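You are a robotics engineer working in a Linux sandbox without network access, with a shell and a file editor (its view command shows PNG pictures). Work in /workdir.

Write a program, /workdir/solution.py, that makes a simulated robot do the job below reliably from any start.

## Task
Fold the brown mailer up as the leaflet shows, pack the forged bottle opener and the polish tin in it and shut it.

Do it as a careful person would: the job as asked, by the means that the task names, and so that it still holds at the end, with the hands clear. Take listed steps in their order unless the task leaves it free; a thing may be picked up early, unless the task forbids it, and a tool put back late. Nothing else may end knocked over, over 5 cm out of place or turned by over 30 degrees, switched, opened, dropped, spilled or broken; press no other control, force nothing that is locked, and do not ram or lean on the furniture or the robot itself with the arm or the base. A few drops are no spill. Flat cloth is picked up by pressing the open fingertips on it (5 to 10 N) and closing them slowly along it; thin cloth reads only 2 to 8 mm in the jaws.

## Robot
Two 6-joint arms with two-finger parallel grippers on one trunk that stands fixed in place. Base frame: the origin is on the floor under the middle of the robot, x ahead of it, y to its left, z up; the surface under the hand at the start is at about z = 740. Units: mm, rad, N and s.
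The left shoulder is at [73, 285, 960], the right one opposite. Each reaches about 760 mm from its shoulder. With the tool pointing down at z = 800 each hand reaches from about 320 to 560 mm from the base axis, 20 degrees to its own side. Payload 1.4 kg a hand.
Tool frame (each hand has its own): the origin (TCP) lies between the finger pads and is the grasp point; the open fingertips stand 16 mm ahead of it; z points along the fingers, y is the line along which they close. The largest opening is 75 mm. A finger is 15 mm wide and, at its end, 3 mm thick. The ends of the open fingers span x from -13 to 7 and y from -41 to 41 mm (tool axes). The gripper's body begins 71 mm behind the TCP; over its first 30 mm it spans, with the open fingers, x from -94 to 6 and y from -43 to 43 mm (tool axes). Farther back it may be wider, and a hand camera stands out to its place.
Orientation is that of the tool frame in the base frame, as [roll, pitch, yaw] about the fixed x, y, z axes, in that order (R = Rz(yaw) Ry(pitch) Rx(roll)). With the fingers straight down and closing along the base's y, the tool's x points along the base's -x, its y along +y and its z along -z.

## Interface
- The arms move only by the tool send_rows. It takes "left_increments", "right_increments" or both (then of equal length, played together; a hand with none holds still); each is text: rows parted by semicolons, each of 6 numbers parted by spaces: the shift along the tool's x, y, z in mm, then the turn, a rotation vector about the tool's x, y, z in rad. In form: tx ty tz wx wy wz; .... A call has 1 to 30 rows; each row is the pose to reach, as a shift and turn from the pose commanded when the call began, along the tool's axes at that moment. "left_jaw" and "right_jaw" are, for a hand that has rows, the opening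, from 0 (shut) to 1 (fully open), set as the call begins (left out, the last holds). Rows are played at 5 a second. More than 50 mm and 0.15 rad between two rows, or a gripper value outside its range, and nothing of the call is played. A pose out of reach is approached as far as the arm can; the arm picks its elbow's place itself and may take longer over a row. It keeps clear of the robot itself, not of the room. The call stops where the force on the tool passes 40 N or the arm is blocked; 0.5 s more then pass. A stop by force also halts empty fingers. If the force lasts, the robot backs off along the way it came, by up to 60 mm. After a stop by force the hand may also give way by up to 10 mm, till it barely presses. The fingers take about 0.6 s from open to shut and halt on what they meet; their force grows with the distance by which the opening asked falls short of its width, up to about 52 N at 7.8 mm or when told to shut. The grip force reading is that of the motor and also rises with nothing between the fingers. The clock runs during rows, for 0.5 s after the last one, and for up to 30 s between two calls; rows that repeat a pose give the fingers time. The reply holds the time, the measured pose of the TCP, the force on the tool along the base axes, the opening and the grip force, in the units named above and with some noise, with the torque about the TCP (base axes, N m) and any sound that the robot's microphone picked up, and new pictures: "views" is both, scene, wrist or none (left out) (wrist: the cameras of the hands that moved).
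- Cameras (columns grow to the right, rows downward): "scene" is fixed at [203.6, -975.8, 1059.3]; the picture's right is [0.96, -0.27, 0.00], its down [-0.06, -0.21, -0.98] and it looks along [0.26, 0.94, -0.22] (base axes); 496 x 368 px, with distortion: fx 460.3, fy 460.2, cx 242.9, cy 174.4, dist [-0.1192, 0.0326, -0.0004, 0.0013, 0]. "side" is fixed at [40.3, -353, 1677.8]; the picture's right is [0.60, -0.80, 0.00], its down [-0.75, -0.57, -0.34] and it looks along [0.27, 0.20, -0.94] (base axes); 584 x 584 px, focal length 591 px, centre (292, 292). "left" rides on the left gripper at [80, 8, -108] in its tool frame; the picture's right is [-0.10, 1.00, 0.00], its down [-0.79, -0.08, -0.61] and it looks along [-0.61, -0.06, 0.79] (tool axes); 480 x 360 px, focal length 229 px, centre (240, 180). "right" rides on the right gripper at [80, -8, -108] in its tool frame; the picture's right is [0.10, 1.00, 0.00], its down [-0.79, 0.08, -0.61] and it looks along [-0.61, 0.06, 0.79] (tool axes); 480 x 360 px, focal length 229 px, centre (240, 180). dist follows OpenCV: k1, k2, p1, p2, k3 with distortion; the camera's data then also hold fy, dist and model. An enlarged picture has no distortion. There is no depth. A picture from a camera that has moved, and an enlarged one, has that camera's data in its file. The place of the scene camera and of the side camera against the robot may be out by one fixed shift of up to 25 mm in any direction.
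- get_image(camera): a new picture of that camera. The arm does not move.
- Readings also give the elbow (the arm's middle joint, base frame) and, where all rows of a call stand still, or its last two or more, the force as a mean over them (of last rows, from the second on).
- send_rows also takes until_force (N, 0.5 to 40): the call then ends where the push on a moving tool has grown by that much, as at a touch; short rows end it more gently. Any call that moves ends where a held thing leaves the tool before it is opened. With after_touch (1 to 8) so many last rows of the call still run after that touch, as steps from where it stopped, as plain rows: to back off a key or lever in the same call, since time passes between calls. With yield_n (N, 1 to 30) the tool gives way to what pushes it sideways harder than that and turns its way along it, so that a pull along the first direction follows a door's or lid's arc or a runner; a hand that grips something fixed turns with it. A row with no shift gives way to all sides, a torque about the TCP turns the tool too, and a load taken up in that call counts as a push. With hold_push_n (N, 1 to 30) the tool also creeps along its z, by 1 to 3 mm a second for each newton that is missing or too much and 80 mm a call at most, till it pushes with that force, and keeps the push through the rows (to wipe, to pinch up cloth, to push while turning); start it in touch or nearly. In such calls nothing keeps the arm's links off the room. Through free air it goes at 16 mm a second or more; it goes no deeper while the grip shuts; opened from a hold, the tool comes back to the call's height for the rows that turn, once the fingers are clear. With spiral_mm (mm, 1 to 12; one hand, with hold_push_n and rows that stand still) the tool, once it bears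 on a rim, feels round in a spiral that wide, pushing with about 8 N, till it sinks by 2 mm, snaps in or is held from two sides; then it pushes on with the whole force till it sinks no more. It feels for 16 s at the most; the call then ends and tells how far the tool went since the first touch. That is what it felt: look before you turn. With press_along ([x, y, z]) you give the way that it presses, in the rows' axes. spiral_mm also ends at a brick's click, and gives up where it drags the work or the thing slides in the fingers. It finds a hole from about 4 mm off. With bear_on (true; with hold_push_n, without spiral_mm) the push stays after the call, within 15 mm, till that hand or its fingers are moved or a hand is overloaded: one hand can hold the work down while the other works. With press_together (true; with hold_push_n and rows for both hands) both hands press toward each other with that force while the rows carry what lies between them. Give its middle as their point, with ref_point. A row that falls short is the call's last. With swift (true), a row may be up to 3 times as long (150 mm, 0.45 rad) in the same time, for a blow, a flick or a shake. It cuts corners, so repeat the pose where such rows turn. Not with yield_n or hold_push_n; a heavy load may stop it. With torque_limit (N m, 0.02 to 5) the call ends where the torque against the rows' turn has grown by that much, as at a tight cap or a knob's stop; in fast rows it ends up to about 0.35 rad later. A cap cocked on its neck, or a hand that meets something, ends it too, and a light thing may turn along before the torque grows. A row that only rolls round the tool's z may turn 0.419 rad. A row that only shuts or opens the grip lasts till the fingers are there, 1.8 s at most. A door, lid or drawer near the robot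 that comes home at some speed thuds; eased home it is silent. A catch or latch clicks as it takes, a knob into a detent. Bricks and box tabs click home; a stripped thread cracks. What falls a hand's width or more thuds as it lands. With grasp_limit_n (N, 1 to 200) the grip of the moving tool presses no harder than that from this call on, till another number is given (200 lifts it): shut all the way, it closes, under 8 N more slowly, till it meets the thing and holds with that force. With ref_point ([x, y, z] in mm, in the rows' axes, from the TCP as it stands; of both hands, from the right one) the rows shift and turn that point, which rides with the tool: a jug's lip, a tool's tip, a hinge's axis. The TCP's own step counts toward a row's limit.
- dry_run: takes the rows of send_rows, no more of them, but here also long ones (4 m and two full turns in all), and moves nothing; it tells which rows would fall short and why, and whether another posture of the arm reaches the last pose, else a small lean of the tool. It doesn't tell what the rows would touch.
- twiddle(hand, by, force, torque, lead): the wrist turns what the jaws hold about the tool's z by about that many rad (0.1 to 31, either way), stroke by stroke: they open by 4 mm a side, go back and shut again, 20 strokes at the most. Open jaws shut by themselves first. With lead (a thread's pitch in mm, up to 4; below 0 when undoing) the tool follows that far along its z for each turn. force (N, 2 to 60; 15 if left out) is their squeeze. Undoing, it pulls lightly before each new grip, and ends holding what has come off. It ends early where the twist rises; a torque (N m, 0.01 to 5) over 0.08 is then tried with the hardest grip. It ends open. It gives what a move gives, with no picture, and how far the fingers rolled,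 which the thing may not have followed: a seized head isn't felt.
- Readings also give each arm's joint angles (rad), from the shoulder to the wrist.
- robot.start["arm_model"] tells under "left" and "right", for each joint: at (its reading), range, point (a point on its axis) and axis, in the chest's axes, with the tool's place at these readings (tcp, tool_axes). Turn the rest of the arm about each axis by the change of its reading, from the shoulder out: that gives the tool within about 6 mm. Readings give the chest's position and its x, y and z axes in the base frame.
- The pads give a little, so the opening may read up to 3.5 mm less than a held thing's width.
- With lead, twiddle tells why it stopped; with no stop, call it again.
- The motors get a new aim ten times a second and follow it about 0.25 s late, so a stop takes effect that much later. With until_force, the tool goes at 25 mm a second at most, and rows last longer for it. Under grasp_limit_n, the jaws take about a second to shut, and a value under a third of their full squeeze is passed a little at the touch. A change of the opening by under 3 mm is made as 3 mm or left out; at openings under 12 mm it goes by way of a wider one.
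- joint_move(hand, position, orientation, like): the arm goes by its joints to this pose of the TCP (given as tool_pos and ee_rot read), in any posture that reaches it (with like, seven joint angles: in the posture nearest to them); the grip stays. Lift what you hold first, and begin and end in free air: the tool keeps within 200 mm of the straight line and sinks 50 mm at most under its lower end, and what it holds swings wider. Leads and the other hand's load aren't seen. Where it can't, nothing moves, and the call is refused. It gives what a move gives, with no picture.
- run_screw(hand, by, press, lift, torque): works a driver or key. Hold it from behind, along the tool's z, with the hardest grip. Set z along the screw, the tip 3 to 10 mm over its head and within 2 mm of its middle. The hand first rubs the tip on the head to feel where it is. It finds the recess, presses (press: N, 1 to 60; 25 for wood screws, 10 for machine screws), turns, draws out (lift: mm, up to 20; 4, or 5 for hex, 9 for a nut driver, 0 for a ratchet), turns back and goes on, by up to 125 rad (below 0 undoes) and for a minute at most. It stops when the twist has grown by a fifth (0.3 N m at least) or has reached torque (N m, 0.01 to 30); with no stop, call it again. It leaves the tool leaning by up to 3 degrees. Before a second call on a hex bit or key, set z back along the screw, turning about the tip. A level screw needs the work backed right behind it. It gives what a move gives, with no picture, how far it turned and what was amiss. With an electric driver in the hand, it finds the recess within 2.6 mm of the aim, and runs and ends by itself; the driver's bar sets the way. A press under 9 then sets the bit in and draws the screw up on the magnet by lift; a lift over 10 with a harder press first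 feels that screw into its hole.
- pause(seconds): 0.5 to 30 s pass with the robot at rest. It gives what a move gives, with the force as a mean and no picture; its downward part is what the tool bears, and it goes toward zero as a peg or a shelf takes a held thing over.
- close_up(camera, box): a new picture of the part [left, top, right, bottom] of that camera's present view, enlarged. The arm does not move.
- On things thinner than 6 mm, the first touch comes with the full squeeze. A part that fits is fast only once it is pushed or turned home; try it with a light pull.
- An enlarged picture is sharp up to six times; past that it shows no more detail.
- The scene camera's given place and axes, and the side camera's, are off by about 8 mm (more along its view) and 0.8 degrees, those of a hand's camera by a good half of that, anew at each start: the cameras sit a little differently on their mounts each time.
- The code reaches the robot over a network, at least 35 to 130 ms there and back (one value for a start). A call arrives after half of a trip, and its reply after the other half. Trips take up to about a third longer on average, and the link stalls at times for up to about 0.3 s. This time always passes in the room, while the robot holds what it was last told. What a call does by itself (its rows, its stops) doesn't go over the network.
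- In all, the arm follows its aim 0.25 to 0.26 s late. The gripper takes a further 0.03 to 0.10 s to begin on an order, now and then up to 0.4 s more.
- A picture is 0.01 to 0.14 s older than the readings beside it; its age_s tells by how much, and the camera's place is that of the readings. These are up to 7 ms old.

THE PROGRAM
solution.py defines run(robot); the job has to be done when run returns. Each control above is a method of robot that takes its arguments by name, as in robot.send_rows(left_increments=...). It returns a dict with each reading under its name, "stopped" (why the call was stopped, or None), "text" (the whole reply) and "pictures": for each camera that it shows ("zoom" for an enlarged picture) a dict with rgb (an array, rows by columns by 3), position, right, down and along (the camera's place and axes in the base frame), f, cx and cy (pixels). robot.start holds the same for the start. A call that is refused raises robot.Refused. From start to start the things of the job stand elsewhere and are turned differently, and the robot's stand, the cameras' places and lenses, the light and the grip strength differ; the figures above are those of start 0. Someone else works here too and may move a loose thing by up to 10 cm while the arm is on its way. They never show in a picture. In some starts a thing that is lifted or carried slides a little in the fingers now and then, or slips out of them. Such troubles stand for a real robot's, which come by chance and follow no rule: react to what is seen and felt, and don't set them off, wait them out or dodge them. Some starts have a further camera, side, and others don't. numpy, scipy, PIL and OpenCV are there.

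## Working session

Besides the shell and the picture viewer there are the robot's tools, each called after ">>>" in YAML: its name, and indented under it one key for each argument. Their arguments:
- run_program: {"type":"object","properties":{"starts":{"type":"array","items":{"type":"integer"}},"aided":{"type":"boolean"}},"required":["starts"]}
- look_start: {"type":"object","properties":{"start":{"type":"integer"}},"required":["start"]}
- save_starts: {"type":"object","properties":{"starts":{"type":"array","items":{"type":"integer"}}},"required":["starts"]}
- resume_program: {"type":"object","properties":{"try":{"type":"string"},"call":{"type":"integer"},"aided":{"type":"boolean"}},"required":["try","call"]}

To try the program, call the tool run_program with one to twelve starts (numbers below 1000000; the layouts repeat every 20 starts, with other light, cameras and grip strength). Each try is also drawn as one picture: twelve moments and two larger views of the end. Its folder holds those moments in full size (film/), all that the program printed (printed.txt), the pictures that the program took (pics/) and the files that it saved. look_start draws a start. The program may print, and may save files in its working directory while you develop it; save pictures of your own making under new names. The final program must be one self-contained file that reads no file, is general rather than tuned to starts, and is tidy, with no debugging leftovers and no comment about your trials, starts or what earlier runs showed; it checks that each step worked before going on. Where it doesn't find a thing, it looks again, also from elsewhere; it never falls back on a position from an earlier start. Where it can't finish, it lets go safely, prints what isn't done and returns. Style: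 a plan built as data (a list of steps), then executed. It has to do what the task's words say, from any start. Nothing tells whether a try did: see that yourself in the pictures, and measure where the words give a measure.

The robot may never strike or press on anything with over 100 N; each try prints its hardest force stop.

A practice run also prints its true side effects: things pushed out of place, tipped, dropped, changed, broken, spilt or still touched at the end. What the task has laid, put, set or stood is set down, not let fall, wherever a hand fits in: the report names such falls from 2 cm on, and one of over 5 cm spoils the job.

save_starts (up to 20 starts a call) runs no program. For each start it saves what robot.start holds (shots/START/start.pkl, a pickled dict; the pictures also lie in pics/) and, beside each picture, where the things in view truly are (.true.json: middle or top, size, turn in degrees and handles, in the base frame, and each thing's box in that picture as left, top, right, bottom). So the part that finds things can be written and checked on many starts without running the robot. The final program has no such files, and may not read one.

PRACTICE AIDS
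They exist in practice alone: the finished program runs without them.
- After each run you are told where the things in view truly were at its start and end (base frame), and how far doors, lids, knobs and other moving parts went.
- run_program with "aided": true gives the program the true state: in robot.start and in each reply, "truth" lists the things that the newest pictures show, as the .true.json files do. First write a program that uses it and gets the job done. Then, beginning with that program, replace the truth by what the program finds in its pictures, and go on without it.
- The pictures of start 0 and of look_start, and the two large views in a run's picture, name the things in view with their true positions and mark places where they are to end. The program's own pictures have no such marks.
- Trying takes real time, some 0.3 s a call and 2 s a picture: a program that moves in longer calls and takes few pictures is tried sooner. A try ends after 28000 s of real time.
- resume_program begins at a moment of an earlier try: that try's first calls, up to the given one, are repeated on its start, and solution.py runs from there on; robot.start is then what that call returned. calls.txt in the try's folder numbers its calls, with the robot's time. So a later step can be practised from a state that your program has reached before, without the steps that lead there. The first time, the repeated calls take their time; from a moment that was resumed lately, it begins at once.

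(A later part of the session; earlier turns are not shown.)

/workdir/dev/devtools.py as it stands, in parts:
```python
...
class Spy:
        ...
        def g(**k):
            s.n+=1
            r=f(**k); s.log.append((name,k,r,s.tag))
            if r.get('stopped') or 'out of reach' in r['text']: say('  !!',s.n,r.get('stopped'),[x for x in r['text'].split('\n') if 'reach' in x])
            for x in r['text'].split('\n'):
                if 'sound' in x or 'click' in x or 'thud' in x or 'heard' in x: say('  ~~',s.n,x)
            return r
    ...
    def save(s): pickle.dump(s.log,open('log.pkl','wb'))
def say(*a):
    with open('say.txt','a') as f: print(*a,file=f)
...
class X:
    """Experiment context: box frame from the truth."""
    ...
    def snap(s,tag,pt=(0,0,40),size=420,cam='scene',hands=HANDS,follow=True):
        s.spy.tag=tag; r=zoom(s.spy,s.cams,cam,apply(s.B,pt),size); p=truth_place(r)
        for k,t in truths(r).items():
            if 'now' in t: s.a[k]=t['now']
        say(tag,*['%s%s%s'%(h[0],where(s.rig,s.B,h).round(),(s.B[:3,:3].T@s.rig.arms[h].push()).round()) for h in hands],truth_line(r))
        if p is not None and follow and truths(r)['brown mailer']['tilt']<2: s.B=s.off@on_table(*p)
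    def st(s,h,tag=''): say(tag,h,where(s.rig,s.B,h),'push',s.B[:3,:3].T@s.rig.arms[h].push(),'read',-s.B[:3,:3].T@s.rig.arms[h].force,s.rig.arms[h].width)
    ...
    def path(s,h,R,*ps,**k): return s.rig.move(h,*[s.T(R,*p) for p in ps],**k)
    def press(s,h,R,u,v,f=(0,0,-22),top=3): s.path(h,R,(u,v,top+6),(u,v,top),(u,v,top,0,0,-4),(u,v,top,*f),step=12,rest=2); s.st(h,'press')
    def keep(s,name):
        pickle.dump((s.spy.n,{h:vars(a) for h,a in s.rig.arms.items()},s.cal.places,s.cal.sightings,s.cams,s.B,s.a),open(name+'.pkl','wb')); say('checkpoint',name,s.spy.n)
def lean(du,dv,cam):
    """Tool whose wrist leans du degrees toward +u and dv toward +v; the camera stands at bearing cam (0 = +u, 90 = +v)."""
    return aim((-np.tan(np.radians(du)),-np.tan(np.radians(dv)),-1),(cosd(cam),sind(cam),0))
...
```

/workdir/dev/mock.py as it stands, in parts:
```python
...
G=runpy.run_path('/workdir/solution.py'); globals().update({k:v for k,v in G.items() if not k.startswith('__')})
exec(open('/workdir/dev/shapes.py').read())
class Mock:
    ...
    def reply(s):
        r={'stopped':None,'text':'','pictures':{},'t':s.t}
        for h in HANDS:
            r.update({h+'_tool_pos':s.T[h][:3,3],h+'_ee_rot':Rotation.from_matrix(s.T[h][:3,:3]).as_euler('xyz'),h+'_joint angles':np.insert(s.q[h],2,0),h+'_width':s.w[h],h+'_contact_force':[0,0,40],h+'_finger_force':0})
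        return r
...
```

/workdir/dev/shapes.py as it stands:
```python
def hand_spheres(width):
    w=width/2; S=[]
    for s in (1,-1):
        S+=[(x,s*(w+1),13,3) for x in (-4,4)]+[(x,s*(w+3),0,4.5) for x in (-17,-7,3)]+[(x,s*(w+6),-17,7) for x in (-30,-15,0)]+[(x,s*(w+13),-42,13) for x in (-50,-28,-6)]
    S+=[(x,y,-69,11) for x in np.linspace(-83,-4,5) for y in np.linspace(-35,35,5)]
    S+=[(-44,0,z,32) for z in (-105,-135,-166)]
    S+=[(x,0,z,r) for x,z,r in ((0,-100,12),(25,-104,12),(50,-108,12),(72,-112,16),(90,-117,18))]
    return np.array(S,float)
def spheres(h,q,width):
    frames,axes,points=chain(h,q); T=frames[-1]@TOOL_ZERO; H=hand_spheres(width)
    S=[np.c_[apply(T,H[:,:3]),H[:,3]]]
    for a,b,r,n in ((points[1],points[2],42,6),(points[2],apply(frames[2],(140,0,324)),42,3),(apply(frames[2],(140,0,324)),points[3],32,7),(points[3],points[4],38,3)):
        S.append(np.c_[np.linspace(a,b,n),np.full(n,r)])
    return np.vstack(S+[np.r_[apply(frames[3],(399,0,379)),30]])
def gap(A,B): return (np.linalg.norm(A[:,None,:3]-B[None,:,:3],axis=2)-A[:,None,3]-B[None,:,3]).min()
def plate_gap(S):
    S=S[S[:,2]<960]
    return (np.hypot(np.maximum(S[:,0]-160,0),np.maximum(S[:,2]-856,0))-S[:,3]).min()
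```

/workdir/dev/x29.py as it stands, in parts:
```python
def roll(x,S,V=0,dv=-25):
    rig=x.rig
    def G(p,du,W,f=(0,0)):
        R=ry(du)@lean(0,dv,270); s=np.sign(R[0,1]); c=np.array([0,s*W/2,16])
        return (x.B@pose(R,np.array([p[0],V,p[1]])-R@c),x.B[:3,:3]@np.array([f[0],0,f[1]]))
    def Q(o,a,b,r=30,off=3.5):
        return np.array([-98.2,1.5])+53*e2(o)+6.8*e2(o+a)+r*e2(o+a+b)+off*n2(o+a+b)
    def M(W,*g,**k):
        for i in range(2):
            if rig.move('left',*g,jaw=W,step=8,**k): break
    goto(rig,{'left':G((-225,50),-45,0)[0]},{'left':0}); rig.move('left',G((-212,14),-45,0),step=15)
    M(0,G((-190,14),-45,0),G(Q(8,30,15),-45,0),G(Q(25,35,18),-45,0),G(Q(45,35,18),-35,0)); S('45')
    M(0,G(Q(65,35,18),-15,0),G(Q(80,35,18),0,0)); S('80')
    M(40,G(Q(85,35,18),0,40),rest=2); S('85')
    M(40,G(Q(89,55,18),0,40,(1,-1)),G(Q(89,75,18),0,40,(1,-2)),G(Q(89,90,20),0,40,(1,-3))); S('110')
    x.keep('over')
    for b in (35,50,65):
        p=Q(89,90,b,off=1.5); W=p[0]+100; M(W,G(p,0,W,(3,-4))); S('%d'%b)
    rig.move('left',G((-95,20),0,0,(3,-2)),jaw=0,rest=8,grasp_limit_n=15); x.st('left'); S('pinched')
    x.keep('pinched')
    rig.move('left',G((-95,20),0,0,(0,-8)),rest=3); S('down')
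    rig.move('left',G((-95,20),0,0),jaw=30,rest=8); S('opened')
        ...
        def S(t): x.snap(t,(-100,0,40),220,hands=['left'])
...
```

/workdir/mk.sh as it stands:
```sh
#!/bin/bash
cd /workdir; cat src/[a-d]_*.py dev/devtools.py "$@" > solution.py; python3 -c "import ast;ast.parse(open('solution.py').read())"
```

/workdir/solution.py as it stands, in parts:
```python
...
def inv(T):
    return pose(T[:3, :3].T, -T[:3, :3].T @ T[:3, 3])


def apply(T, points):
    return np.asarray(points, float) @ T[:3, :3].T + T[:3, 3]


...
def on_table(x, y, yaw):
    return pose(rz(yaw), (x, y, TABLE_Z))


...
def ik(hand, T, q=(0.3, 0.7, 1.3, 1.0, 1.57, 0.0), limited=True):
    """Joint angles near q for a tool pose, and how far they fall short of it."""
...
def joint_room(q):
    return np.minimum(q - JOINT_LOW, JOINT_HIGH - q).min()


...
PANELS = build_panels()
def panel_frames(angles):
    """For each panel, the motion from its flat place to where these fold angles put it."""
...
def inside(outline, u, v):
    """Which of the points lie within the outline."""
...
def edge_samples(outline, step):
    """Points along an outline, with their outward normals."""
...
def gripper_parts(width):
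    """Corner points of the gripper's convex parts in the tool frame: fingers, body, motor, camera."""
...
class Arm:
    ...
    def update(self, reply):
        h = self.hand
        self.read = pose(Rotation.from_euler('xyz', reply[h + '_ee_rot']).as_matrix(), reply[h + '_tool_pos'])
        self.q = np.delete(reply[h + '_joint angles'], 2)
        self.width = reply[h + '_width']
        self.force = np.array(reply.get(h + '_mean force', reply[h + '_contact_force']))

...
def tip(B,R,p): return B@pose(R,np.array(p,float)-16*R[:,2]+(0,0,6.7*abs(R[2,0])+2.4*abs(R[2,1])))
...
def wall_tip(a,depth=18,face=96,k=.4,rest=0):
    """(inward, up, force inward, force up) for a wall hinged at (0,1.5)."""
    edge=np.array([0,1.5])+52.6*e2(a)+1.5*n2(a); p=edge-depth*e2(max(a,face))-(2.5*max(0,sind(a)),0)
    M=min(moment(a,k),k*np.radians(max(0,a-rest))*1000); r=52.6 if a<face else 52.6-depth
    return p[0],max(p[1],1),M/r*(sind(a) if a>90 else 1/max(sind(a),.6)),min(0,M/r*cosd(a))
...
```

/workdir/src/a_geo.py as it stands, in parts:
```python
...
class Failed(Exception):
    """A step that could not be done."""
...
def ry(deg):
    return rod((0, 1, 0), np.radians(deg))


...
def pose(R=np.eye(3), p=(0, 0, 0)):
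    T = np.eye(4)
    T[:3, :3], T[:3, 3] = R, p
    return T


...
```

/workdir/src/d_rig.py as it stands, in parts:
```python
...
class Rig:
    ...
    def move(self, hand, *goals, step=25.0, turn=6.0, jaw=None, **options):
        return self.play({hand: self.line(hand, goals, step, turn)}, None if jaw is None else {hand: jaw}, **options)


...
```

```bash
cd /workdir; cat $(ls -d runs/* | tail -1)/say.txt
```

```text
45 l[-138.   -1.   73.][-1. -1.  3.] [344.0, -52.0, 741.0] yaw -94 tilt 0 | front 83, Lfront ear 95, Linner 22, Louter 24, Lwall top 60, Rfront ear -13
80 l[-84.  -1.  84.][-0.  0. -0.] [344.0, -52.0, 741.0] yaw -94 tilt 0 | front 83, Lfront ear 95, Linner 10, Louter 6, Lwall top 31, Rfront ear -13
85 l[-98.  -3.  81.][-1.  0.  2.] [344.0, -52.0, 741.0] yaw -94 tilt 0 | front 83, Lfront ear 95, Linner 10, Louter 6, Lwall top 31, Rfront ear -13
110 l[-81.  -4.  47.][ 0.  1. -2.] [344.0, -52.0, 741.0] yaw -94 tilt 0 | front 83, Lfront ear 95, Linner 10, Louter 6, Lwall top 31, Rfront ear -13
checkpoint over 136
35 l[-74.  -3.  37.][-0. -0.  1.] [344.0, -52.0, 741.0] yaw -94 tilt 0 | front 83, Lfront ear 95, Linner 10, Louter 6, Lwall top 31, Rfront ear -13
50 l[-76.  -3.  32.][ 0.  1. -2.] [344.0, -52.0, 741.0] yaw -94 tilt 0 | front 83, Lfront ear 97, Linner 10, Louter 6, Lwall top 31, Rfront ear -13
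65 l[-80.  -4.  28.][ 0.  1. -2.] [344.0, -52.0, 741.0] yaw -94 tilt 0 | front 83, Lfront ear 98, Linner 10, Louter 6, Lwall top 31, Rfront ear -13
 left [-89.7  -0.2  19.6] push [ 1.4 -0.2  0. ] read [ 1.7  0.9 -1.2] 2.4
pinched l[-90.  -0.  20.][ 1. -0.  0.] [344.0, -52.0, 741.0] yaw -94 tilt 0 | front 84, Lfront ear 93, Linner 10, Louter 6, Lwall top 31, Rfront ear -13
checkpoint pinched 144
down l[-92.   3.  19.][-2. -3. -2.] [344.0, -52.0, 741.0] yaw -94 tilt 0 | front 87, Lfront ear 89, Linner 10, Louter 6, Lwall top 31, Rfront ear -13
opened l[-96.  -1.  18.][-0. -0.  2.] [344.0, -52.0, 741.0] yaw -94 tilt 0 | front 87, Lfront ear 89, Linner 10, Louter 6, Lwall top 31, Rfront ear -13
checkpoint end 148
```

```bash
cd /workdir; python3 - <<'E'
s=open('dev/x29.py').read()
a=s.index("    M(0,G((-190,14)"); b=s.index("    x.keep('over')")
s=s[:a]+'''    M(0,G((-190,11),-45,0),G((-168,10),-45,0),G(Q(10,40,15,10),-45,0,(1,2)),G(Q(25,38,15,10),-45,0,(1,2)),G(Q(45,35,12,10),-35,0,(2,1))); S('45')
    M(0,G(Q(65,35,12,10),-15,0,(2,0)),G(Q(80,35,12,12),0,0,(2,0))); S('80')
    if x.a['left outer wall']<60: raise Failed('outer')
    M(40,G(Q(85,38,14,15),0,40,(2,-1)),rest=2); S('85')
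    M(40,G(Q(89,55,18,22),0,40,(1,-2)),G(Q(89,75,20),0,40,(1,-2)),G(Q(89,90,20),0,40,(1,-3))); S('110')
'''+s[b:]
open('dev/x29.py','w').write(s)
E
./mk.sh dev/x29.py
```

```text
(no output)
```

>>> resume_program:
  try: "049_start4"
  call: 126
  aided: true

```text
start 4: the program ran to its end; ended at 245 s after 22 calls; force stops 0; side effects: wares box is still touched; wares box left inner is still touched; picture: runs/051_start4/film.png
truly, at the start (base frame, mm): brown mailer middle [350.0, -43.0, 741.0], turned -95.0 degrees; forged bottle opener middle [582.0, -356.0, 750.0], turned -98.0 degrees; brown mailer inside top [354.0, -43.0, 743.0], turned -95.0 degrees; polish tin middle [524.0, 154.0, 750.0], turned -44.0 degrees; brown mailer left inner wall middle [365.0, 141.0, 741.0], turned to 0.0 degrees (shut 90.0, open 0.0); brown mailer right inner wall middle [335.0, -227.0, 741.0], turned to 0.0 degrees (shut 90.0, open 0.0); brown mailer left wall top middle [362.0, 111.0, 741.0], turned to 0.0 degrees (shut 90.0, open 0.0); brown mailer right wall top middle [337.0, -197.0, 741.0], turned to 0.0 degrees (shut 90.0, open 0.0); brown mailer left front ear middle [278.0, 83.0, 741.0], turned to -0.0 degrees (shut 90.0, open 0.0); brown mailer left outer wall middle [360.0, 82.0, 741.0], turned to -0.0 degrees (shut 90.0, open 0.0); brown mailer right front ear middle [259.0, -156.0, 741.0], turned to -0.0 degrees (shut 90.0, open 0.0); brown mailer right outer wall middle [340.0, -168.0, 741.0], turned to -0.0 degrees (shut 90.0, open 0.0); brown mailer left back ear middle [441.0, 70.0, 741.0], turned to 0.0 degrees (shut 90.0, open 0.0)
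truly, at the end (base frame, mm): brown mailer middle [344.0, -52.0, 741.0], turned -94.0 degrees; forged bottle opener middle [582.0, -356.0, 750.0], turned -98.0 degrees; brown mailer inside top [348.0, -53.0, 743.0], turned -94.0 degrees; polish tin middle [524.0, 154.0, 750.0], turned -44.0 degrees; brown mailer left inner wall middle [350.0, 29.0, 771.0], turned to 66.8 degrees (shut 90.0, open 0.0); brown mailer left outer wall middle [351.0, 46.0, 768.0], turned to 88.5 degrees (shut 90.0, open 0.0); brown mailer left wall top middle [351.0, 43.0, 795.0], turned to 90.0 degrees (shut 90.0, open 0.0); brown mailer left front ear middle [317.0, 45.0, 769.0], turned to 89.3 degrees (shut 90.0, open 0.0); brown mailer back wall middle [427.0, -59.0, 741.0], turned to 0.0 degrees (shut 90.0, open 0.0); brown mailer front wall middle [285.0, -48.0, 768.0], turned to 84.3 degrees (shut 90.0, open 0.0); brown mailer left back ear middle [434.0, 61.0, 742.0], turned to 0.0 degrees (shut 90.0, open 0.0); brown mailer right outer wall middle [335.0, -177.0, 742.0], turned to 0.1 degrees (shut 90.0, open 0.0); brown mailer right back ear middle [417.0, -178.0, 742.0], turned to 0.3 degrees (shut 90.0, open 0.0); brown mailer right front ear middle [271.0, -166.0, 766.0], turned to -13.1 degrees (shut 90.0, open 0.0); brown mailer lid middle [508.0, -64.0, 742.0], turned to 0.3 degrees (shut 90.0, open 0.0); brown mailer right wall top middle [333.0, -207.0, 742.0], turned to 0.1 degrees (shut 90.0, open 0.0)
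truly, parts that move: brown mailer left inner wall turns from 90 (shut) to 0 (open) degrees: 0 at the start, 0 to 71.1 on the way, 66.8 at the end; brown mailer right inner wall turns from 90 (shut) to 0 (open) degrees: 0 at the start, 0 to 0 on the way, 0 at the end; brown mailer left wall top turns from 90 (shut) to 0 (open) degrees: 0 at the start, 0 to 90 on the way, 90 at the end; brown mailer right wall top turns from 90 (shut) to 0 (open) degrees: 0 at the start, 0 to 0.1 on the way, 0.1 at the end; brown mailer left front ear turns from 90 (shut) to 0 (open) degrees: -0 at the start, -0 to 104.5 on the way, 89.3 at the end; brown mailer left outer wall turns from 90 (shut) to 0 (open) degrees: -0 at the start, -0 to 91.8 on the way, 88.5 at the end; brown mailer right front ear turns from 90 (shut) to 0 (open) degrees: -0 at the start, -13.1 to -0 on the way, -13.1 at the end; brown mailer right outer wall turns from 90 (shut) to 0 (open) degrees: -0 at the start, -0 to 0.1 on the way, 0.1 at the end
```

```bash
cd /workdir; cat $(ls -d runs/* | tail -1)/say.txt
```

```text
45 l[-137.   -1.   57.][-1. -1.  4.] [344.0, -52.0, 741.0] yaw -94 tilt 0 | front 83, Lfront ear 95, Linner 14, Louter 44, Lwall top 43, Rfront ear -13
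80 l[-95.   1.  73.][ 1. -0. -0.] [344.0, -52.0, 741.0] yaw -94 tilt 0 | front 83, Lfront ear 95, Linner 14, Louter 80, Lwall top 43, Rfront ear -13
85 l[-101.    2.   74.][-0. -0.  1.] [344.0, -52.0, 741.0] yaw -94 tilt 0 | front 83, Lfront ear 95, Linner 16, Louter 88, Lwall top 44, Rfront ear -13
110 l[-81.   2.  50.][ 1. -0. -4.] [344.0, -52.0, 741.0] yaw -94 tilt 0 | front 83, Lfront ear 104, Linner 36, Louter 92, Lwall top 73, Rfront ear -13
checkpoint over 136
35 l[-80.   0.  40.][ 2. -0. -3.] [344.0, -52.0, 741.0] yaw -94 tilt 0 | front 83, Lfront ear 98, Linner 53, Louter 91, Lwall top 75, Rfront ear -13
50 l[-82.  -0.  33.][ 2. -0. -2.] [344.0, -52.0, 741.0] yaw -94 tilt 0 | front 84, Lfront ear 92, Linner 60, Louter 91, Lwall top 85, Rfront ear -13
65 l[-87.  -0.  28.][ 2. -0. -3.] [344.0, -52.0, 741.0] yaw -94 tilt 0 | front 84, Lfront ear 91, Linner 69, Louter 90, Lwall top 90, Rfront ear -13
 left [-88.6   1.2  26.9] push [  3.7   3.3 -11.9] read [  2.1   3.2 -15.3] 19.7
pinched l[-89.   1.  27.][  4.   3. -12.] [344.0, -52.0, 741.0] yaw -94 tilt 0 | front 84, Lfront ear 91, Linner 71, Louter 90, Lwall top 90, Rfront ear -13
checkpoint pinched 144
down l[-86.   5.  27.][ -1.   1. -13.] [344.0, -52.0, 741.0] yaw -94 tilt 0 | front 84, Lfront ear 91, Linner 71, Louter 90, Lwall top 90, Rfront ear -13
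opened l[-89.   1.  21.][-1.  0. -0.] [344.0, -52.0, 741.0] yaw -94 tilt 0 | front 84, Lfront ear 89, Linner 67, Louter 88, Lwall top 90, Rfront ear -13
checkpoint end 148
```

```bash
cd /workdir; cat > dev/x30.py <<'E'
def run(robot):
    x=X(robot,'/workdir/runs/051_start4/pinched.pkl'); rig=x.rig
    try:
        def S(t): x.snap(t,(-95,0,20),140,hands=['left']); say('   width',rig.arms['left'].width,rig.reply['left_finger_force'])
        def G(p,du,W,f=(0,0),V=0,dv=-25):
            R=ry(du)@lean(0,dv,270); s=np.sign(R[0,1]); c=np.array([0,s*W/2,16])
            return (x.B@pose(R,np.array([p[0],V,p[1]])-R@c),x.B[:3,:3]@np.array([f[0],0,f[1]]))
        rig.move('left',G((-92,26),0,0,(1,0)),rest=3); S('neutral')
        rig.move('left',G((-93,26),0,0,(1,4)),rest=3); S('up4')
        rig.move('left',G((-95,26),0,0,(1,2)),jaw=0,rest=6,grasp_limit_n=30); S('30N')
        rig.move('left',G((-95,26),0,0,(1,-8)),rest=3); S('down')
        x.keep('down')
        rig.move('left',G((-95,24),0,0),jaw=40,rest=8); S('opened')
    finally: x.keep('end'); x.spy.save()
E
./mk.sh dev/x30.py
```

```text
(no output)
```

>>> resume_program:
  try: "051_start4"
  call: 144
  aided: true

```text
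start 4: the program ran to its end; ended at 250 s after 10 calls; force stops 0; side effects: wares box is still touched; wares box left inner is still touched; picture: runs/052_start4/film.png
truly, at the start (base frame, mm): brown mailer middle [350.0, -43.0, 741.0], turned -95.0 degrees; forged bottle opener middle [582.0, -356.0, 750.0], turned -98.0 degrees; brown mailer inside top [354.0, -43.0, 743.0], turned -95.0 degrees; polish tin middle [524.0, 154.0, 750.0], turned -44.0 degrees; brown mailer left inner wall middle [365.0, 141.0, 741.0], turned to 0.0 degrees (shut 90.0, open 0.0); brown mailer right inner wall middle [335.0, -227.0, 741.0], turned to 0.0 degrees (shut 90.0, open 0.0); brown mailer left wall top middle [362.0, 111.0, 741.0], turned to 0.0 degrees (shut 90.0, open 0.0); brown mailer right wall top middle [337.0, -197.0, 741.0], turned to 0.0 degrees (shut 90.0, open 0.0); brown mailer left front ear middle [278.0, 83.0, 741.0], turned to -0.0 degrees (shut 90.0, open 0.0); brown mailer left outer wall middle [360.0, 82.0, 741.0], turned to -0.0 degrees (shut 90.0, open 0.0); brown mailer right front ear middle [259.0, -156.0, 741.0], turned to -0.0 degrees (shut 90.0, open 0.0); brown mailer right outer wall middle [340.0, -168.0, 741.0], turned to -0.0 degrees (shut 90.0, open 0.0); brown mailer left back ear middle [441.0, 70.0, 741.0], turned to 0.0 degrees (shut 90.0, open 0.0)
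truly, at the end (base frame, mm): brown mailer middle [344.0, -52.0, 741.0], turned -94.0 degrees; forged bottle opener middle [582.0, -356.0, 750.0], turned -98.0 degrees; brown mailer inside top [348.0, -53.0, 743.0], turned -94.0 degrees; polish tin middle [524.0, 154.0, 750.0], turned -44.0 degrees; brown mailer left outer wall middle [351.0, 47.0, 768.0], turned to 87.6 degrees (shut 90.0, open 0.0); brown mailer left inner wall middle [350.0, 30.0, 774.0], turned to 87.2 degrees (shut 90.0, open 0.0); brown mailer left wall top middle [351.0, 45.0, 796.0], turned to 67.6 degrees (shut 90.0, open 0.0); brown mailer left front ear middle [317.0, 45.0, 769.0], turned to 89.1 degrees (shut 90.0, open 0.0); brown mailer back wall middle [427.0, -59.0, 741.0], turned to 0.0 degrees (shut 90.0, open 0.0); brown mailer front wall middle [285.0, -48.0, 768.0], turned to 84.3 degrees (shut 90.0, open 0.0); brown mailer left back ear middle [434.0, 61.0, 742.0], turned to 0.0 degrees (shut 90.0, open 0.0); brown mailer right outer wall middle [335.0, -177.0, 742.0], turned to 0.1 degrees (shut 90.0, open 0.0); brown mailer right back ear middle [417.0, -178.0, 742.0], turned to 0.3 degrees (shut 90.0, open 0.0); brown mailer right front ear middle [271.0, -166.0, 766.0], turned to -13.1 degrees (shut 90.0, open 0.0); brown mailer lid middle [508.0, -65.0, 742.0], turned to 0.3 degrees (shut 90.0, open 0.0); brown mailer right wall top middle [333.0, -207.0, 742.0], turned to 0.1 degrees (shut 90.0, open 0.0)
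truly, parts that move: brown mailer left inner wall turns from 90 (shut) to 0 (open) degrees: 0 at the start, 0 to 110.6 on the way, 87.2 at the end; brown mailer right inner wall turns from 90 (shut) to 0 (open) degrees: 0 at the start, 0 to 0 on the way, 0 at the end; brown mailer left wall top turns from 90 (shut) to 0 (open) degrees: 0 at the start, 0 to 90 on the way, 67.6 at the end; brown mailer right wall top turns from 90 (shut) to 0 (open) degrees: 0 at the start, 0 to 0.1 on the way, 0.1 at the end; brown mailer left front ear turns from 90 (shut) to 0 (open) degrees: -0 at the start, -0 to 104.5 on the way, 89.1 at the end; brown mailer left outer wall turns from 90 (shut) to 0 (open) degrees: -0 at the start, -0 to 91.8 on the way, 87.6 at the end; brown mailer right front ear turns from 90 (shut) to 0 (open) degrees: -0 at the start, -13.1 to -0 on the way, -13.1 at the end; brown mailer right outer wall turns from 90 (shut) to 0 (open) degrees: -0 at the start, -0 to 0.1 on the way, 0.1 at the end
```

```bash
cd /workdir; cat $(ls -d runs/* | tail -1)/say.txt
```

```text
neutral l[-88.   1.  28.][ 0.  0. -1.] [344.0, -52.0, 741.0] yaw -94 tilt 0 | front 84, Lfront ear 91, Linner 78, Louter 90, Lwall top 84, Rfront ear -13
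   width 18.2 11.5
up4 l[-89.  -1.  28.][1. 1. 1.] [344.0, -52.0, 741.0] yaw -94 tilt 0 | front 84, Lfront ear 91, Linner 87, Louter 90, Lwall top 79, Rfront ear -13
   width 16.6 10.7
30N l[-93.   0.  28.][ 1.  1. -1.] [344.0, -52.0, 741.0] yaw -94 tilt 0 | front 84, Lfront ear 90, Linner 111, Louter 90, Lwall top 69, Rfront ear -13
   width 8.9 26.5
down l[-92.   3.  29.][  1.  -0. -10.] [344.0, -52.0, 741.0] yaw -94 tilt 0 | front 84, Lfront ear 90, Linner 110, Louter 90, Lwall top 70, Rfront ear -13
   width 8.6 26.4
checkpoint down 152
opened l[-92.   0.  24.][-1.  0. -0.] [344.0, -52.0, 741.0] yaw -94 tilt 0 | front 84, Lfront ear 89, Linner 87, Louter 88, Lwall top 68, Rfront ear -13
   width 39.8 0.4
checkpoint end 154
```

```bash
cd /workdir; cat > dev/x31.py <<'E'
def run(robot):
    x=X(robot,'/workdir/runs/052_start4/down.pkl'); rig=x.rig
    try:
        def S(t): x.snap(t,(-95,0,10),120,hands=['left']); say('   width',rig.arms['left'].width,rig.reply['left_finger_force'])
        def G(p,du,W,f=(0,0),V=0,dv=-25):
            R=ry(du)@lean(0,dv,270); s=np.sign(R[0,1]); c=np.array([0,s*W/2,16])
            return (x.B@pose(R,np.array([p[0],V,p[1]])-R@c),x.B[:3,:3]@np.array([f[0],0,f[1]]))
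        rig.move('left',G((-95,26),0,0,(0,-8)),jaw=0,rest=6,grasp_limit_n=12); S('12N')
        rig.move('left',G((-95,10),0,0,(0,-10)),rest=4,step=4); S('drag')
        rig.move('left',G((-95,6),0,0,(0,-6)),jaw=0,rest=6,grasp_limit_n=6); S('6N')
        rig.move('left',G((-95,6),0,0,(0,-6)),jaw=0,rest=6,grasp_limit_n=3); S('3N')
        x.keep('loose')
        RH=lean(40,20,-60); RP=lean(45,32,-75)
        x.press('right',RH,10,18,(0,0,0)); x.path('right',RH,(10,18,70),step=15); x.path('right',RP,(-40,38,85),(-92,40,68),step=15); S('above')
        for f in (5,10,18):
            x.path('right',RP,(-91,40,56,0,0,-f),step=5,rest=3); S('press %d'%f); x.st('right')
        rig.move('left',G((-95,8),0,0),jaw=40,rest=8,grasp_limit_n=200); S('opened')
        x.path('right',RP,(-92,40,57),(-85,40,85),step=10); S('off')
    finally: x.keep('end'); x.spy.save()
E
./mk.sh dev/x31.py;  python3 dev/mock.py 052 8 2>&1 | tail
```

```text
call 7 {'arms': -12} {'right': array([397.,  40., 866.])}
call 8 {'arms': -9} {'right': array([397.,  37., 840.])}
call 9 {'arms': 2} {'right': array([398.,  33., 826.])}
call 10 {'arms': 4} {'right': array([400.,  25., 806.])}
call 11 {'arms': 3} {'left': array([351.,  34., 772.])}
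call 12 {'arms': -11} {'right': array([398.,  30., 881.])}
ok 12 calls 24 s
```

```bash
cd /workdir; sed -i "s/        x.keep('loose')/        x.keep('loose'); rig.move('left',G((-95,14),0,0,V=-28),jaw=0,rest=6,grasp_limit_n=6,step=6); S('slid')/; s/G((-95,8),0,0),jaw=40/G((-95,14),0,0,V=-28),jaw=40/; s/(-85,40,85)/(-75,45,75)/" dev/x31.py; ./mk.sh dev/x31.py;  python3 dev/mock.py 052 8 2>&1 | tail
```

```text
call 8 {'arms': 8} {'right': array([397.,  40., 866.])}
call 9 {'arms': 16} {'right': array([397.,  37., 840.])}
call 13 {'arms': 16} {'right': array([401.,  21., 869.])}
ok 13 calls 27 s
```

>>> resume_program:
  try: "052_start4"
  call: 152
  aided: true

```text
start 4: the program ran to its end; ended at 274 s after 24 calls; force stops 0; side effects: wares box is still touched; wares box left roll is still touched; picture: runs/053_start4/film.png
truly, at the start (base frame, mm): brown mailer middle [350.0, -43.0, 741.0], turned -95.0 degrees; forged bottle opener middle [582.0, -356.0, 750.0], turned -98.0 degrees; brown mailer inside top [354.0, -43.0, 743.0], turned -95.0 degrees; polish tin middle [524.0, 154.0, 750.0], turned -44.0 degrees; brown mailer left inner wall middle [365.0, 141.0, 741.0], turned to 0.0 degrees (shut 90.0, open 0.0); brown mailer right inner wall middle [335.0, -227.0, 741.0], turned to 0.0 degrees (shut 90.0, open 0.0); brown mailer left wall top middle [362.0, 111.0, 741.0], turned to 0.0 degrees (shut 90.0, open 0.0); brown mailer right wall top middle [337.0, -197.0, 741.0], turned to 0.0 degrees (shut 90.0, open 0.0); brown mailer left front ear middle [278.0, 83.0, 741.0], turned to -0.0 degrees (shut 90.0, open 0.0); brown mailer left outer wall middle [360.0, 82.0, 741.0], turned to -0.0 degrees (shut 90.0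, open 0.0); brown mailer right front ear middle [259.0, -156.0, 741.0], turned to -0.0 degrees (shut 90.0, open 0.0); brown mailer right outer wall middle [340.0, -168.0, 741.0], turned to -0.0 degrees (shut 90.0, open 0.0); brown mailer left back ear middle [441.0, 70.0, 741.0], turned to 0.0 degrees (shut 90.0, open 0.0)
truly, at the end (base frame, mm): brown mailer middle [323.0, -64.0, 753.0], turned -96.0 degrees; forged bottle opener middle [582.0, -356.0, 750.0], turned -98.0 degrees; brown mailer inside top [327.0, -65.0, 755.0], turned -96.0 degrees; polish tin middle [524.0, 154.0, 750.0], turned -44.0 degrees; brown mailer left front ear middle [297.0, 34.0, 773.0], turned to 89.5 degrees (shut 90.0, open 0.0); brown mailer left outer wall middle [329.0, 34.0, 780.0], turned to 89.4 degrees (shut 90.0, open 0.0); brown mailer left inner wall middle [328.0, 27.0, 780.0], turned to 88.0 degrees (shut 90.0, open 0.0); brown mailer left wall top middle [324.0, 31.0, 805.0], turned to 91.2 degrees (shut 90.0, open 0.0); brown mailer left back ear middle [416.0, 45.0, 769.0], turned to 1.3 degrees (shut 90.0, open 0.0); brown mailer back wall middle [404.0, -74.0, 768.0], turned to 0.5 degrees (shut 90.0, open 0.0); brown mailer front wall middle [262.0, -58.0, 768.0], turned to 88.1 degrees (shut 90.0, open 0.0); brown mailer left lid wing middle [497.0, 23.0, 785.0], turned to 1.4 degrees (shut 90.0, open 0.0); brown mailer lid middle [483.0, -83.0, 783.0], turned to 0.1 degrees (shut 90.0, open 0.0); brown mailer right back ear middle [389.0, -192.0, 767.0], turned to 0.4 degrees (shut 90.0, open 0.0); brown mailer tuck flap middle [559.0, -92.0, 798.0], turned to 0.0 degrees (shut 90.0, open 0.0); brown mailer right outer wall middle [309.0, -189.0, 752.0],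 turned to 1.2 degrees (shut 90.0, open 0.0)
truly, parts that move: brown mailer left inner wall turns from 90 (shut) to 0 (open) degrees: 0 at the start, 0 to 110.6 on the way, 88 at the end; brown mailer right inner wall turns from 90 (shut) to 0 (open) degrees: 0 at the start, 0 to 0 on the way, 0 at the end; brown mailer left wall top turns from 90 (shut) to 0 (open) degrees: 0 at the start, 0 to 92.4 on the way, 91.2 at the end; brown mailer right wall top turns from 90 (shut) to 0 (open) degrees: 0 at the start, 0 to 0.1 on the way, 0.1 at the end; brown mailer left front ear turns from 90 (shut) to 0 (open) degrees: -0 at the start, -0 to 91.2 on the way, 89.5 at the end; brown mailer left outer wall turns from 90 (shut) to 0 (open) degrees: -0 at the start, -0 to 90.5 on the way, 89.4 at the end; brown mailer right front ear turns from 90 (shut) to 0 (open) degrees: -0 at the start, -13.1 to -0 on the way, -13.1 at the end; brown mailer right outer wall turns from 90 (shut) to 0 (open) degrees: -0 at the start, -0 to 1.2 on the way, 1.2 at the end
```

```bash
cd /workdir; cat $(ls -d runs/* | tail -1)/say.txt
```

```text
  ~~ 153 heard: click, click
12N l[-92.   4.  28.][-1. -1. -8.] [344.0, -52.0, 741.0] yaw -94 tilt 0 | front 88, Lfront ear 90, Linner 100, Louter 90, Lwall top 80, Rfront ear -13
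   width 9.1 13.6
drag l[-91.   6.  13.][-1. -2. -9.] [344.0, -52.0, 741.0] yaw -94 tilt 0 | front 88, Lfront ear 90, Linner 98, Louter 90, Lwall top 83, Rfront ear -13
   width 9.1 13.4
6N l[-91.   5.   9.][-1. -1. -6.] [344.0, -52.0, 741.0] yaw -94 tilt 0 | front 88, Lfront ear 90, Linner 98, Louter 90, Lwall top 83, Rfront ear -13
   width 9.4 6.6
3N l[-91.   5.   9.][-1. -1. -6.] [344.0, -52.0, 741.0] yaw -94 tilt 0 | front 88, Lfront ear 90, Linner 98, Louter 90, Lwall top 83, Rfront ear -13
   width 9.4 7.0
checkpoint loose 160
slid l[-88. -22.  11.][-4. -5. 13.] [331.0, -55.0, 741.0] yaw -88 tilt 0 | front 88, Lfront ear 90, Linner 98, Louter 90, Lwall top 83, Rfront ear -13
   width 10.3 7.8
press right [ 7.4 16.1  7.4] push [ 0.9  0.1 -0.5] read [-0.6  2.1 -0.4] 0.0
above l[-98.  -5.  12.][-1. -1.  4.] [318.0, -51.0, 742.0] yaw -93 tilt 0 | front 88, Lback ear 1, Lfront ear 90, Linner 98, Llid wing 1, Louter 90, Lwall top 83, Rfront ear -13
   width 9.4 2.2
press 5 l[-94.  -0.  12.][-1. -1.  4.] [317.0, -50.0, 742.0] yaw -93 tilt 0 | front 88, Lback ear 1, Lfront ear 90, Linner 98, Llid wing 1, Louter 90, Lwall top 83, Rfront ear -13
   width 9.4 2.7
 right [-93.1  42.   59.9] push [ 1.1 -0.  -4.7] read [-0.4  1.  -5.8] 0.0
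press 10 l[-93.  -0.  12.][-1. -1.  4.] [317.0, -50.0, 741.0] yaw -93 tilt 0 | front 88, Lback ear 1, Lfront ear 90, Linner 98, Llid wing 1, Louter 90, Lwall top 83, Rfront ear -13
   width 9.4 2.8
 right [-93.2  42.   61.7] push [  0.9  -0.6 -10.5] read [  0.9  -1.  -10.6] 0.0
press 18 l[-93.  -0.  12.][-1. -1.  4.] [317.0, -50.0, 741.0] yaw -93 tilt 0 | front 88, Lback ear 1, Lfront ear 90, Linner 92, Llid wing 1, Louter 90, Lwall top 89, Rfront ear -13
   width 9.6 3.0
 right [-93.7  41.2  62.1] push [  1.7   0.1 -17.8] read [  2.   -2.9 -17.3] 0.0
  !! 173 None ["left hand out of reach, approached as far as the arm can: row 1 (row 1: the arm would meet the robot's body; short by 10.0 mm and 0.0 rad)"]
opened l[-94.  -5.  13.][ 0.  0. -0.] [317.0, -50.0, 741.0] yaw -93 tilt 0 | front 88, Lback ear 1, Lfront ear 90, Linner 88, Llid wing 1, Louter 90, Lwall top 92, Rfront ear -13
   width 39.6 0.1
off l[-91.  -2.  14.][-1. -1.  1.] [323.0, -64.0, 753.0] yaw -96 tilt 10 | front 88, Lback ear 1, Lfront ear 90, Linner 88, Llid wing 1, Louter 89, Lwall top 91, Router 1
   width 39.6 0.1
checkpoint end 176
```

```bash
cd /workdir; cat w/lay.py | head -50; ls shots/0 shots/0/pics; python3 - <<'E'
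import json,glob
for s in range(20):
    T={}
    for f in glob.glob('shots/%d/pics/*.true.json'%s):
        j=json.load(open(f))
        for t in (j if isinstance(j,list) else j.get('things',[])): T[t['name']]=t
    m=T['brown mailer']; g=lambda n:(T[n]['centre'][:2],T[n]['yaw']) if n in T else None
    print(s,m['centre'][:2],m['yaw'],g('polish tin'),g('forged bottle opener'),len(glob.glob('shots/%d/pics/*side.png'%s)))
E
```

```text
import sys; sys.path.insert(0,'w')
from flat import *
ims=[]
Y,X=np.meshgrid(np.arange(600,-600,-3.2),np.arange(900,50,-3.2))
P=np.stack([X,Y,X*0+741],-1).reshape(-1,3)
for i in range(20):
    s=pickle.load(open('shots/%d/start.pkl'%i,'rb')); p=s['pictures']['side']
    x,z=proj(p,campose(p),P); x=x.reshape(X.shape+(2,)).astype('f4')
    im=cv2.remap(p['rgb'][:,:,::-1].copy(),x[...,0],x[...,1],cv2.INTER_LINEAR)
    for a in range(100,900,100):
        for b in range(-500,600,100): cv2.circle(im,(int((600-b)/3.2),int((900-a)/3.2)),2 if (a,b)==(400,0) else 1,(0,0,255) if b==0 else (0,255,0),-1)
    cv2.putText(im,str(i),(5,25),0,0.8,(0,255,255),2); ims.append(im)
cv2.imwrite('w/o.png',np.vstack([np.hstack(ims[r*5:r*5+5]) for r in range(4)]))
shots/0:
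pics
start.pkl

shots/0/pics:
000_left.json
000_left.png
000_left.true.json
000_right.json
000_right.png
000_right.true.json
000_scene.json
000_scene.png
000_scene.true.json
000_side.json
000_side.png
000_side.true.json
0 [262.0, -146.0] -121.0 ([397.0, 161.0], -173.0) ([541.0, -354.0], -134.0) 1
1 [429.0, 12.0] -115.0 ([615.0, 225.0], -121.0) ([604.0, -256.0], 82.0) 1
2 [340.0, 3.0] -109.0 ([529.0, 232.0], 66.0) ([543.0, -180.0], -156.0) 1
3 [386.0, -96.0] -91.0 ([527.0, 222.0], 143.0) ([577.0, -291.0], 169.0) 1
4 [350.0, -43.0] -95.0 ([524.0, 154.0], -44.0) ([582.0, -356.0], -98.0) 1
5 [343.0, 93.0] -121.0 ([476.0, 359.0], 33.0) ([511.0, -217.0], -103.0) 1
6 [508.0, 122.0] 79.0 ([617.0, 431.0], -136.0) ([523.0, -261.0], -133.0) 1
7 [357.0, -27.0] -95.0 ([462.0, 273.0], 103.0) ([454.0, -224.0], -110.0) 1
8 [374.0, 99.0] -58.0 ([710.0, 210.0], 165.0) ([540.0, -219.0], 145.0) 1
9 [349.0, 1.0] -55.0 ([275.0, 334.0], 74.0) ([564.0, -407.0], -67.0) 1
10 [275.0, -103.0] -58.0 ([292.0, 208.0], -74.0) ([425.0, -325.0], -113.0) 1
11 [401.0, 85.0] 75.0 ([342.0, 327.0], 123.0) ([366.0, -226.0], 132.0) 1
12 [346.0, -82.0] -125.0 ([316.0, 227.0], 65.0) ([357.0, -339.0], 31.0) 1
13 [419.0, 140.0] -122.0 ([622.0, 400.0], 5.0) ([497.0, -238.0], -73.0) 1
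14 [334.0, -61.0] -73.0 ([304.0, 308.0], 63.0) ([376.0, -364.0], -136.0) 1
15 [355.0, -3.0] -125.0 ([284.0, 318.0], -5.0) ([337.0, -317.0], -11.0) 1
16 [290.0, -8.0] -96.0 ([353.0, 273.0], -117.0) ([375.0, -376.0], -163.0) 1
17 [316.0, 44.0] -97.0 ([478.0, 300.0], -37.0) ([302.0, -338.0], 132.0) 1
18 [315.0, 104.0] -107.0 ([509.0, 340.0], -7.0) ([204.0, -232.0], -86.0) 1
19 [286.0, -60.0] -116.0 ([398.0, 396.0], 135.0) ([241.0, -283.0], 164.0) 1
```

```bash
cd /workdir; python3 w/lay.py
```

```text
(no output)
```

View /workdir/w/o.png

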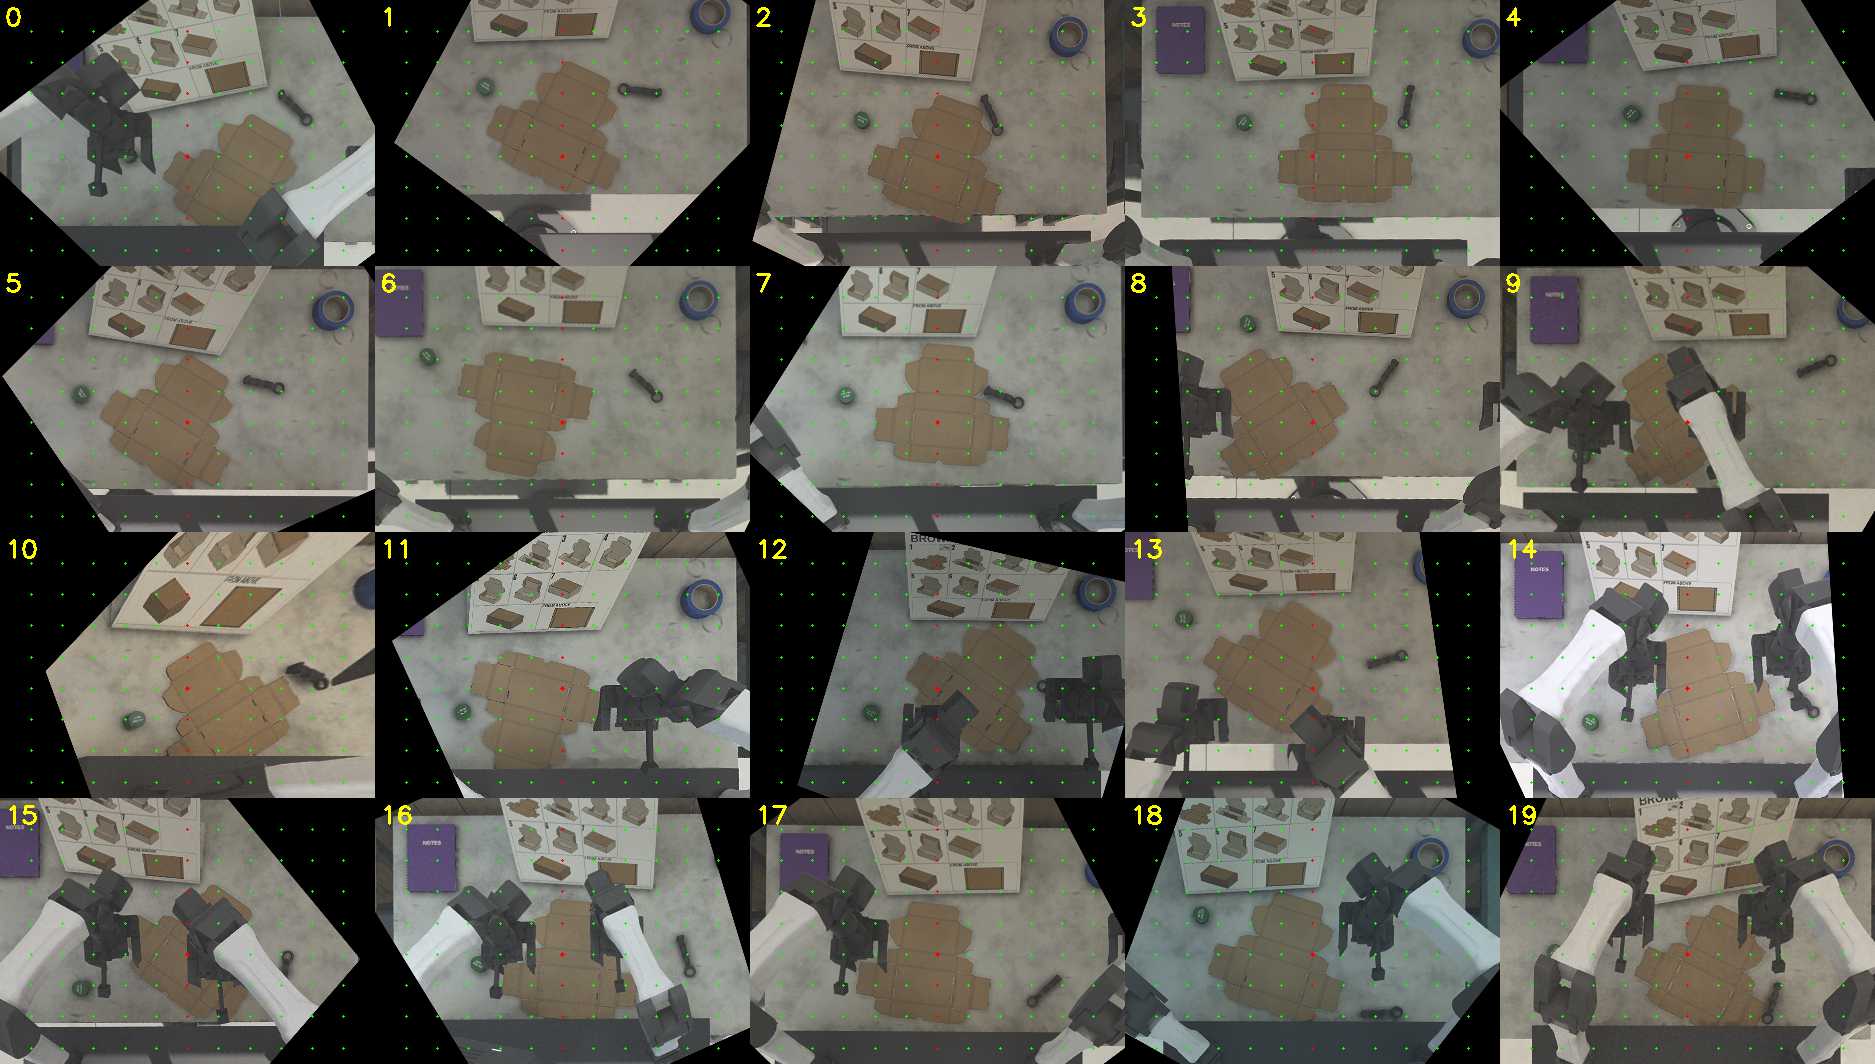

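```bash
cd /workdir; cat > dev/clear.py <<'E'
"""Offline clearances: gripper against panels, table, plate and the other arm."""
from scipy.spatial import ConvexHull
exec(open('/workdir/dev/shapes.py').read())
def _pts():
    P={}
    for n,p in PANELS.items():
        o=np.array(p[3],float); u,v=np.meshgrid(np.arange(o[:,0].min(),o[:,0].max(),5),np.arange(o[:,1].min(),o[:,1].max(),5)); m=inside(p[3],u,v)
        q=np.vstack([np.c_[u[m],v[m]],edge_samples(p[3],3)[0],o]); P[n]=np.c_[q,np.full(len(q),1.5)]
    return P
_P=_pts(); _H={}; _C={}
def hulls(W):
    W=round(W)
    if W not in _H:
        parts=gripper_parts(W)+[np.array([(x,y,z) for x in (-14,72) for y in (-8,8) for z in (-96,-118)],float)]
        _H[W]=([ConvexHull(p).equations for p in parts],np.vstack(parts))
    return _H[W]
PARTN=['tip','finger','tip','finger','body','motor','camera','bracket']
def cloud(angles):
    k=tuple(sorted((a,round(b)) for a,b in angles.items()))
    if k not in _C:
        F=panel_frames(angles); _C[k]=(np.vstack([apply(F[n],p) for n,p in _P.items()]),np.concatenate([[n]*len(p) for n,p in _P.items()]))
    return _C[k]
def clear(T,W,angles,skip=(),tips=True):
    """T: tool in the box frame. Least clearance to the panels, with names."""
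    P,N=cloud(angles); m=~np.isin(N,skip) if skip else slice(None); p=apply(inv(T),P[m]); N=N[m]; best=(99,'','')
    for E,name in zip(hulls(W)[0],PARTN):
        if name=='tip' and not tips: continue
        d=(p@E[:,:3].T+E[:,3]).max(1)-1.5; i=d.argmin()
        if d[i]<best[0]: best=(round(d[i]),name,str(N[i]))
    V=hulls(W)[1]; w=apply(T,V[V[:,2]<0])[:,2].min()
    if w<best[0]: best=(round(w),'hand','table')
    return best
MU=np.diag([-1.,1,1,1]); MY=np.diag([1.,-1,1,1])
def own(h,T): return T if h=='left' else MU@T@MY
E
cat > /tmp/t.py <<'E'
import runpy,numpy as np,itertools
G=runpy.run_path('/workdir/solution.py'); globals().update({k:v for k,v in G.items() if not k.startswith('__')})
exec(open('/workdir/dev/clear.py').read())
B=on_table(390,0,-90); I=np.eye(4)
A={'back':52,'left back ear':90,'right back ear':90,'left rim':25,'right rim':25,'left inner':10,'right inner':10}
def arm(h,T,W=0):
    q,e=ik(h,B@T); return spheres(h,q,W) if e<1 and joint_room(q)>.08 else None
# holders (right hand, true coordinates)
Hs=[]
for u,v,du,dv,cam in itertools.product((-20,0,20,40),(10,25),(20,30,40),(-10,0,10,20),(-90,-60,-30,0)):
    T=tip(I,lean(du,dv,cam),(u,v,3)); c=min(clear(T,0,dict(A,front=a),('floor',))[0] for a in (90,150))
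    if c>=4:
        S=arm('right',T)
        if S is not None: Hs.append(((u,v,du,dv,cam),c,S))
print(len(Hs))
out=[]
for U,du,dv,cam in itertools.product((-25,-45,-65),(-20,-30),(-6,-20),(180,200,225)):
    Ss=[];c=99
    for a in (60,100,125,150):
        i,w,_,_=wall_tip(a); T=tip(I,lean(du,dv,cam),(U,-56.4+i,w)); c=min(c,clear(T,0,dict(A,front=a),('front',))[0]); Ss.append(arm('left',T))
    if any(s is None for s in Ss) or c<3: continue
    for k,ch,S in Hs:
        g=min(gap(S,s) for s in Ss[2:])
        if g>=24: out.append((k[0]-U,k,ch,(U,du,dv,cam),c,round(g)))
out.sort(key=lambda o:(o[0],-o[5]))
for o in out[:25]: print(o)
E
time python3 /tmp/t.py
```

```text
100
(25, (0, 25, 30, 0, -30), 7, (-25, -30, -20, 180), 12, 27)
(25, (-20, 25, 30, 0, -30), 7, (-45, -30, -20, 180), 12, 27)
(25, (0, 10, 40, 20, 0), 5, (-25, -30, -20, 180), 12, 26)
(45, (0, 10, 40, -10, -60), 4, (-45, -30, -20, 200), 12, 42)
(45, (0, 10, 40, -10, -60), 4, (-45, -30, -20, 225), 12, 42)
(45, (0, 10, 40, -10, -60), 4, (-45, -30, -20, 180), 12, 40)
(45, (20, 25, 30, 0, -30), 5, (-25, -30, -20, 180), 12, 39)
(45, (0, 25, 30, 0, -30), 7, (-45, -30, -20, 180), 12, 39)
(45, (-20, 25, 30, 0, -30), 7, (-65, -30, -20, 180), 12, 39)
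(45, (0, 10, 30, -10, -90), 4, (-45, -30, -20, 180), 12, 35)
(45, (-20, 10, 30, -10, -90), 4, (-65, -30, -20, 180), 12, 35)
(45, (0, 10, 40, -10, -60), 4, (-45, -30, -6, 180), 13, 34)
(45, (0, 10, 40, -10, -60), 4, (-45, -30, -6, 225), 12, 32)
(45, (20, 25, 30, 0, -30), 5, (-25, -20, -20, 180), 12, 31)
(45, (0, 25, 30, 0, -30), 7, (-45, -20, -20, 180), 12, 31)
(45, (0, 10, 40, -10, -60), 4, (-45, -30, -6, 200), 12, 31)
(45, (0, 10, 30, -10, -90), 4, (-45, -30, -20, 200), 12, 31)
(45, (0, 10, 30, -10, -90), 4, (-45, -30, -20, 225), 12, 31)
(45, (-20, 25, 30, 0, -30), 7, (-65, -20, -20, 180), 12, 31)
(45, (-20, 10, 30, -10, -90), 4, (-65, -30, -20, 200), 8, 31)
(45, (-20, 10, 30, -10, -90), 4, (-65, -30, -20, 225), 12, 31)
(45, (20, 10, 40, 20, 0), 6, (-25, -30, -20, 180), 12, 30)
(45, (20, 25, 20, 0, -30), 7, (-25, -30, -20, 180), 12, 30)
(45, (0, 10, 40, 20, 0), 5, (-45, -30, -20, 180), 12, 30)
(45, (0, 25, 20, 0, -30), 7, (-45, -30, -20, 180), 12, 30)
real	0m3.877s
user	0m3.496s
sys	0m0.505s
```

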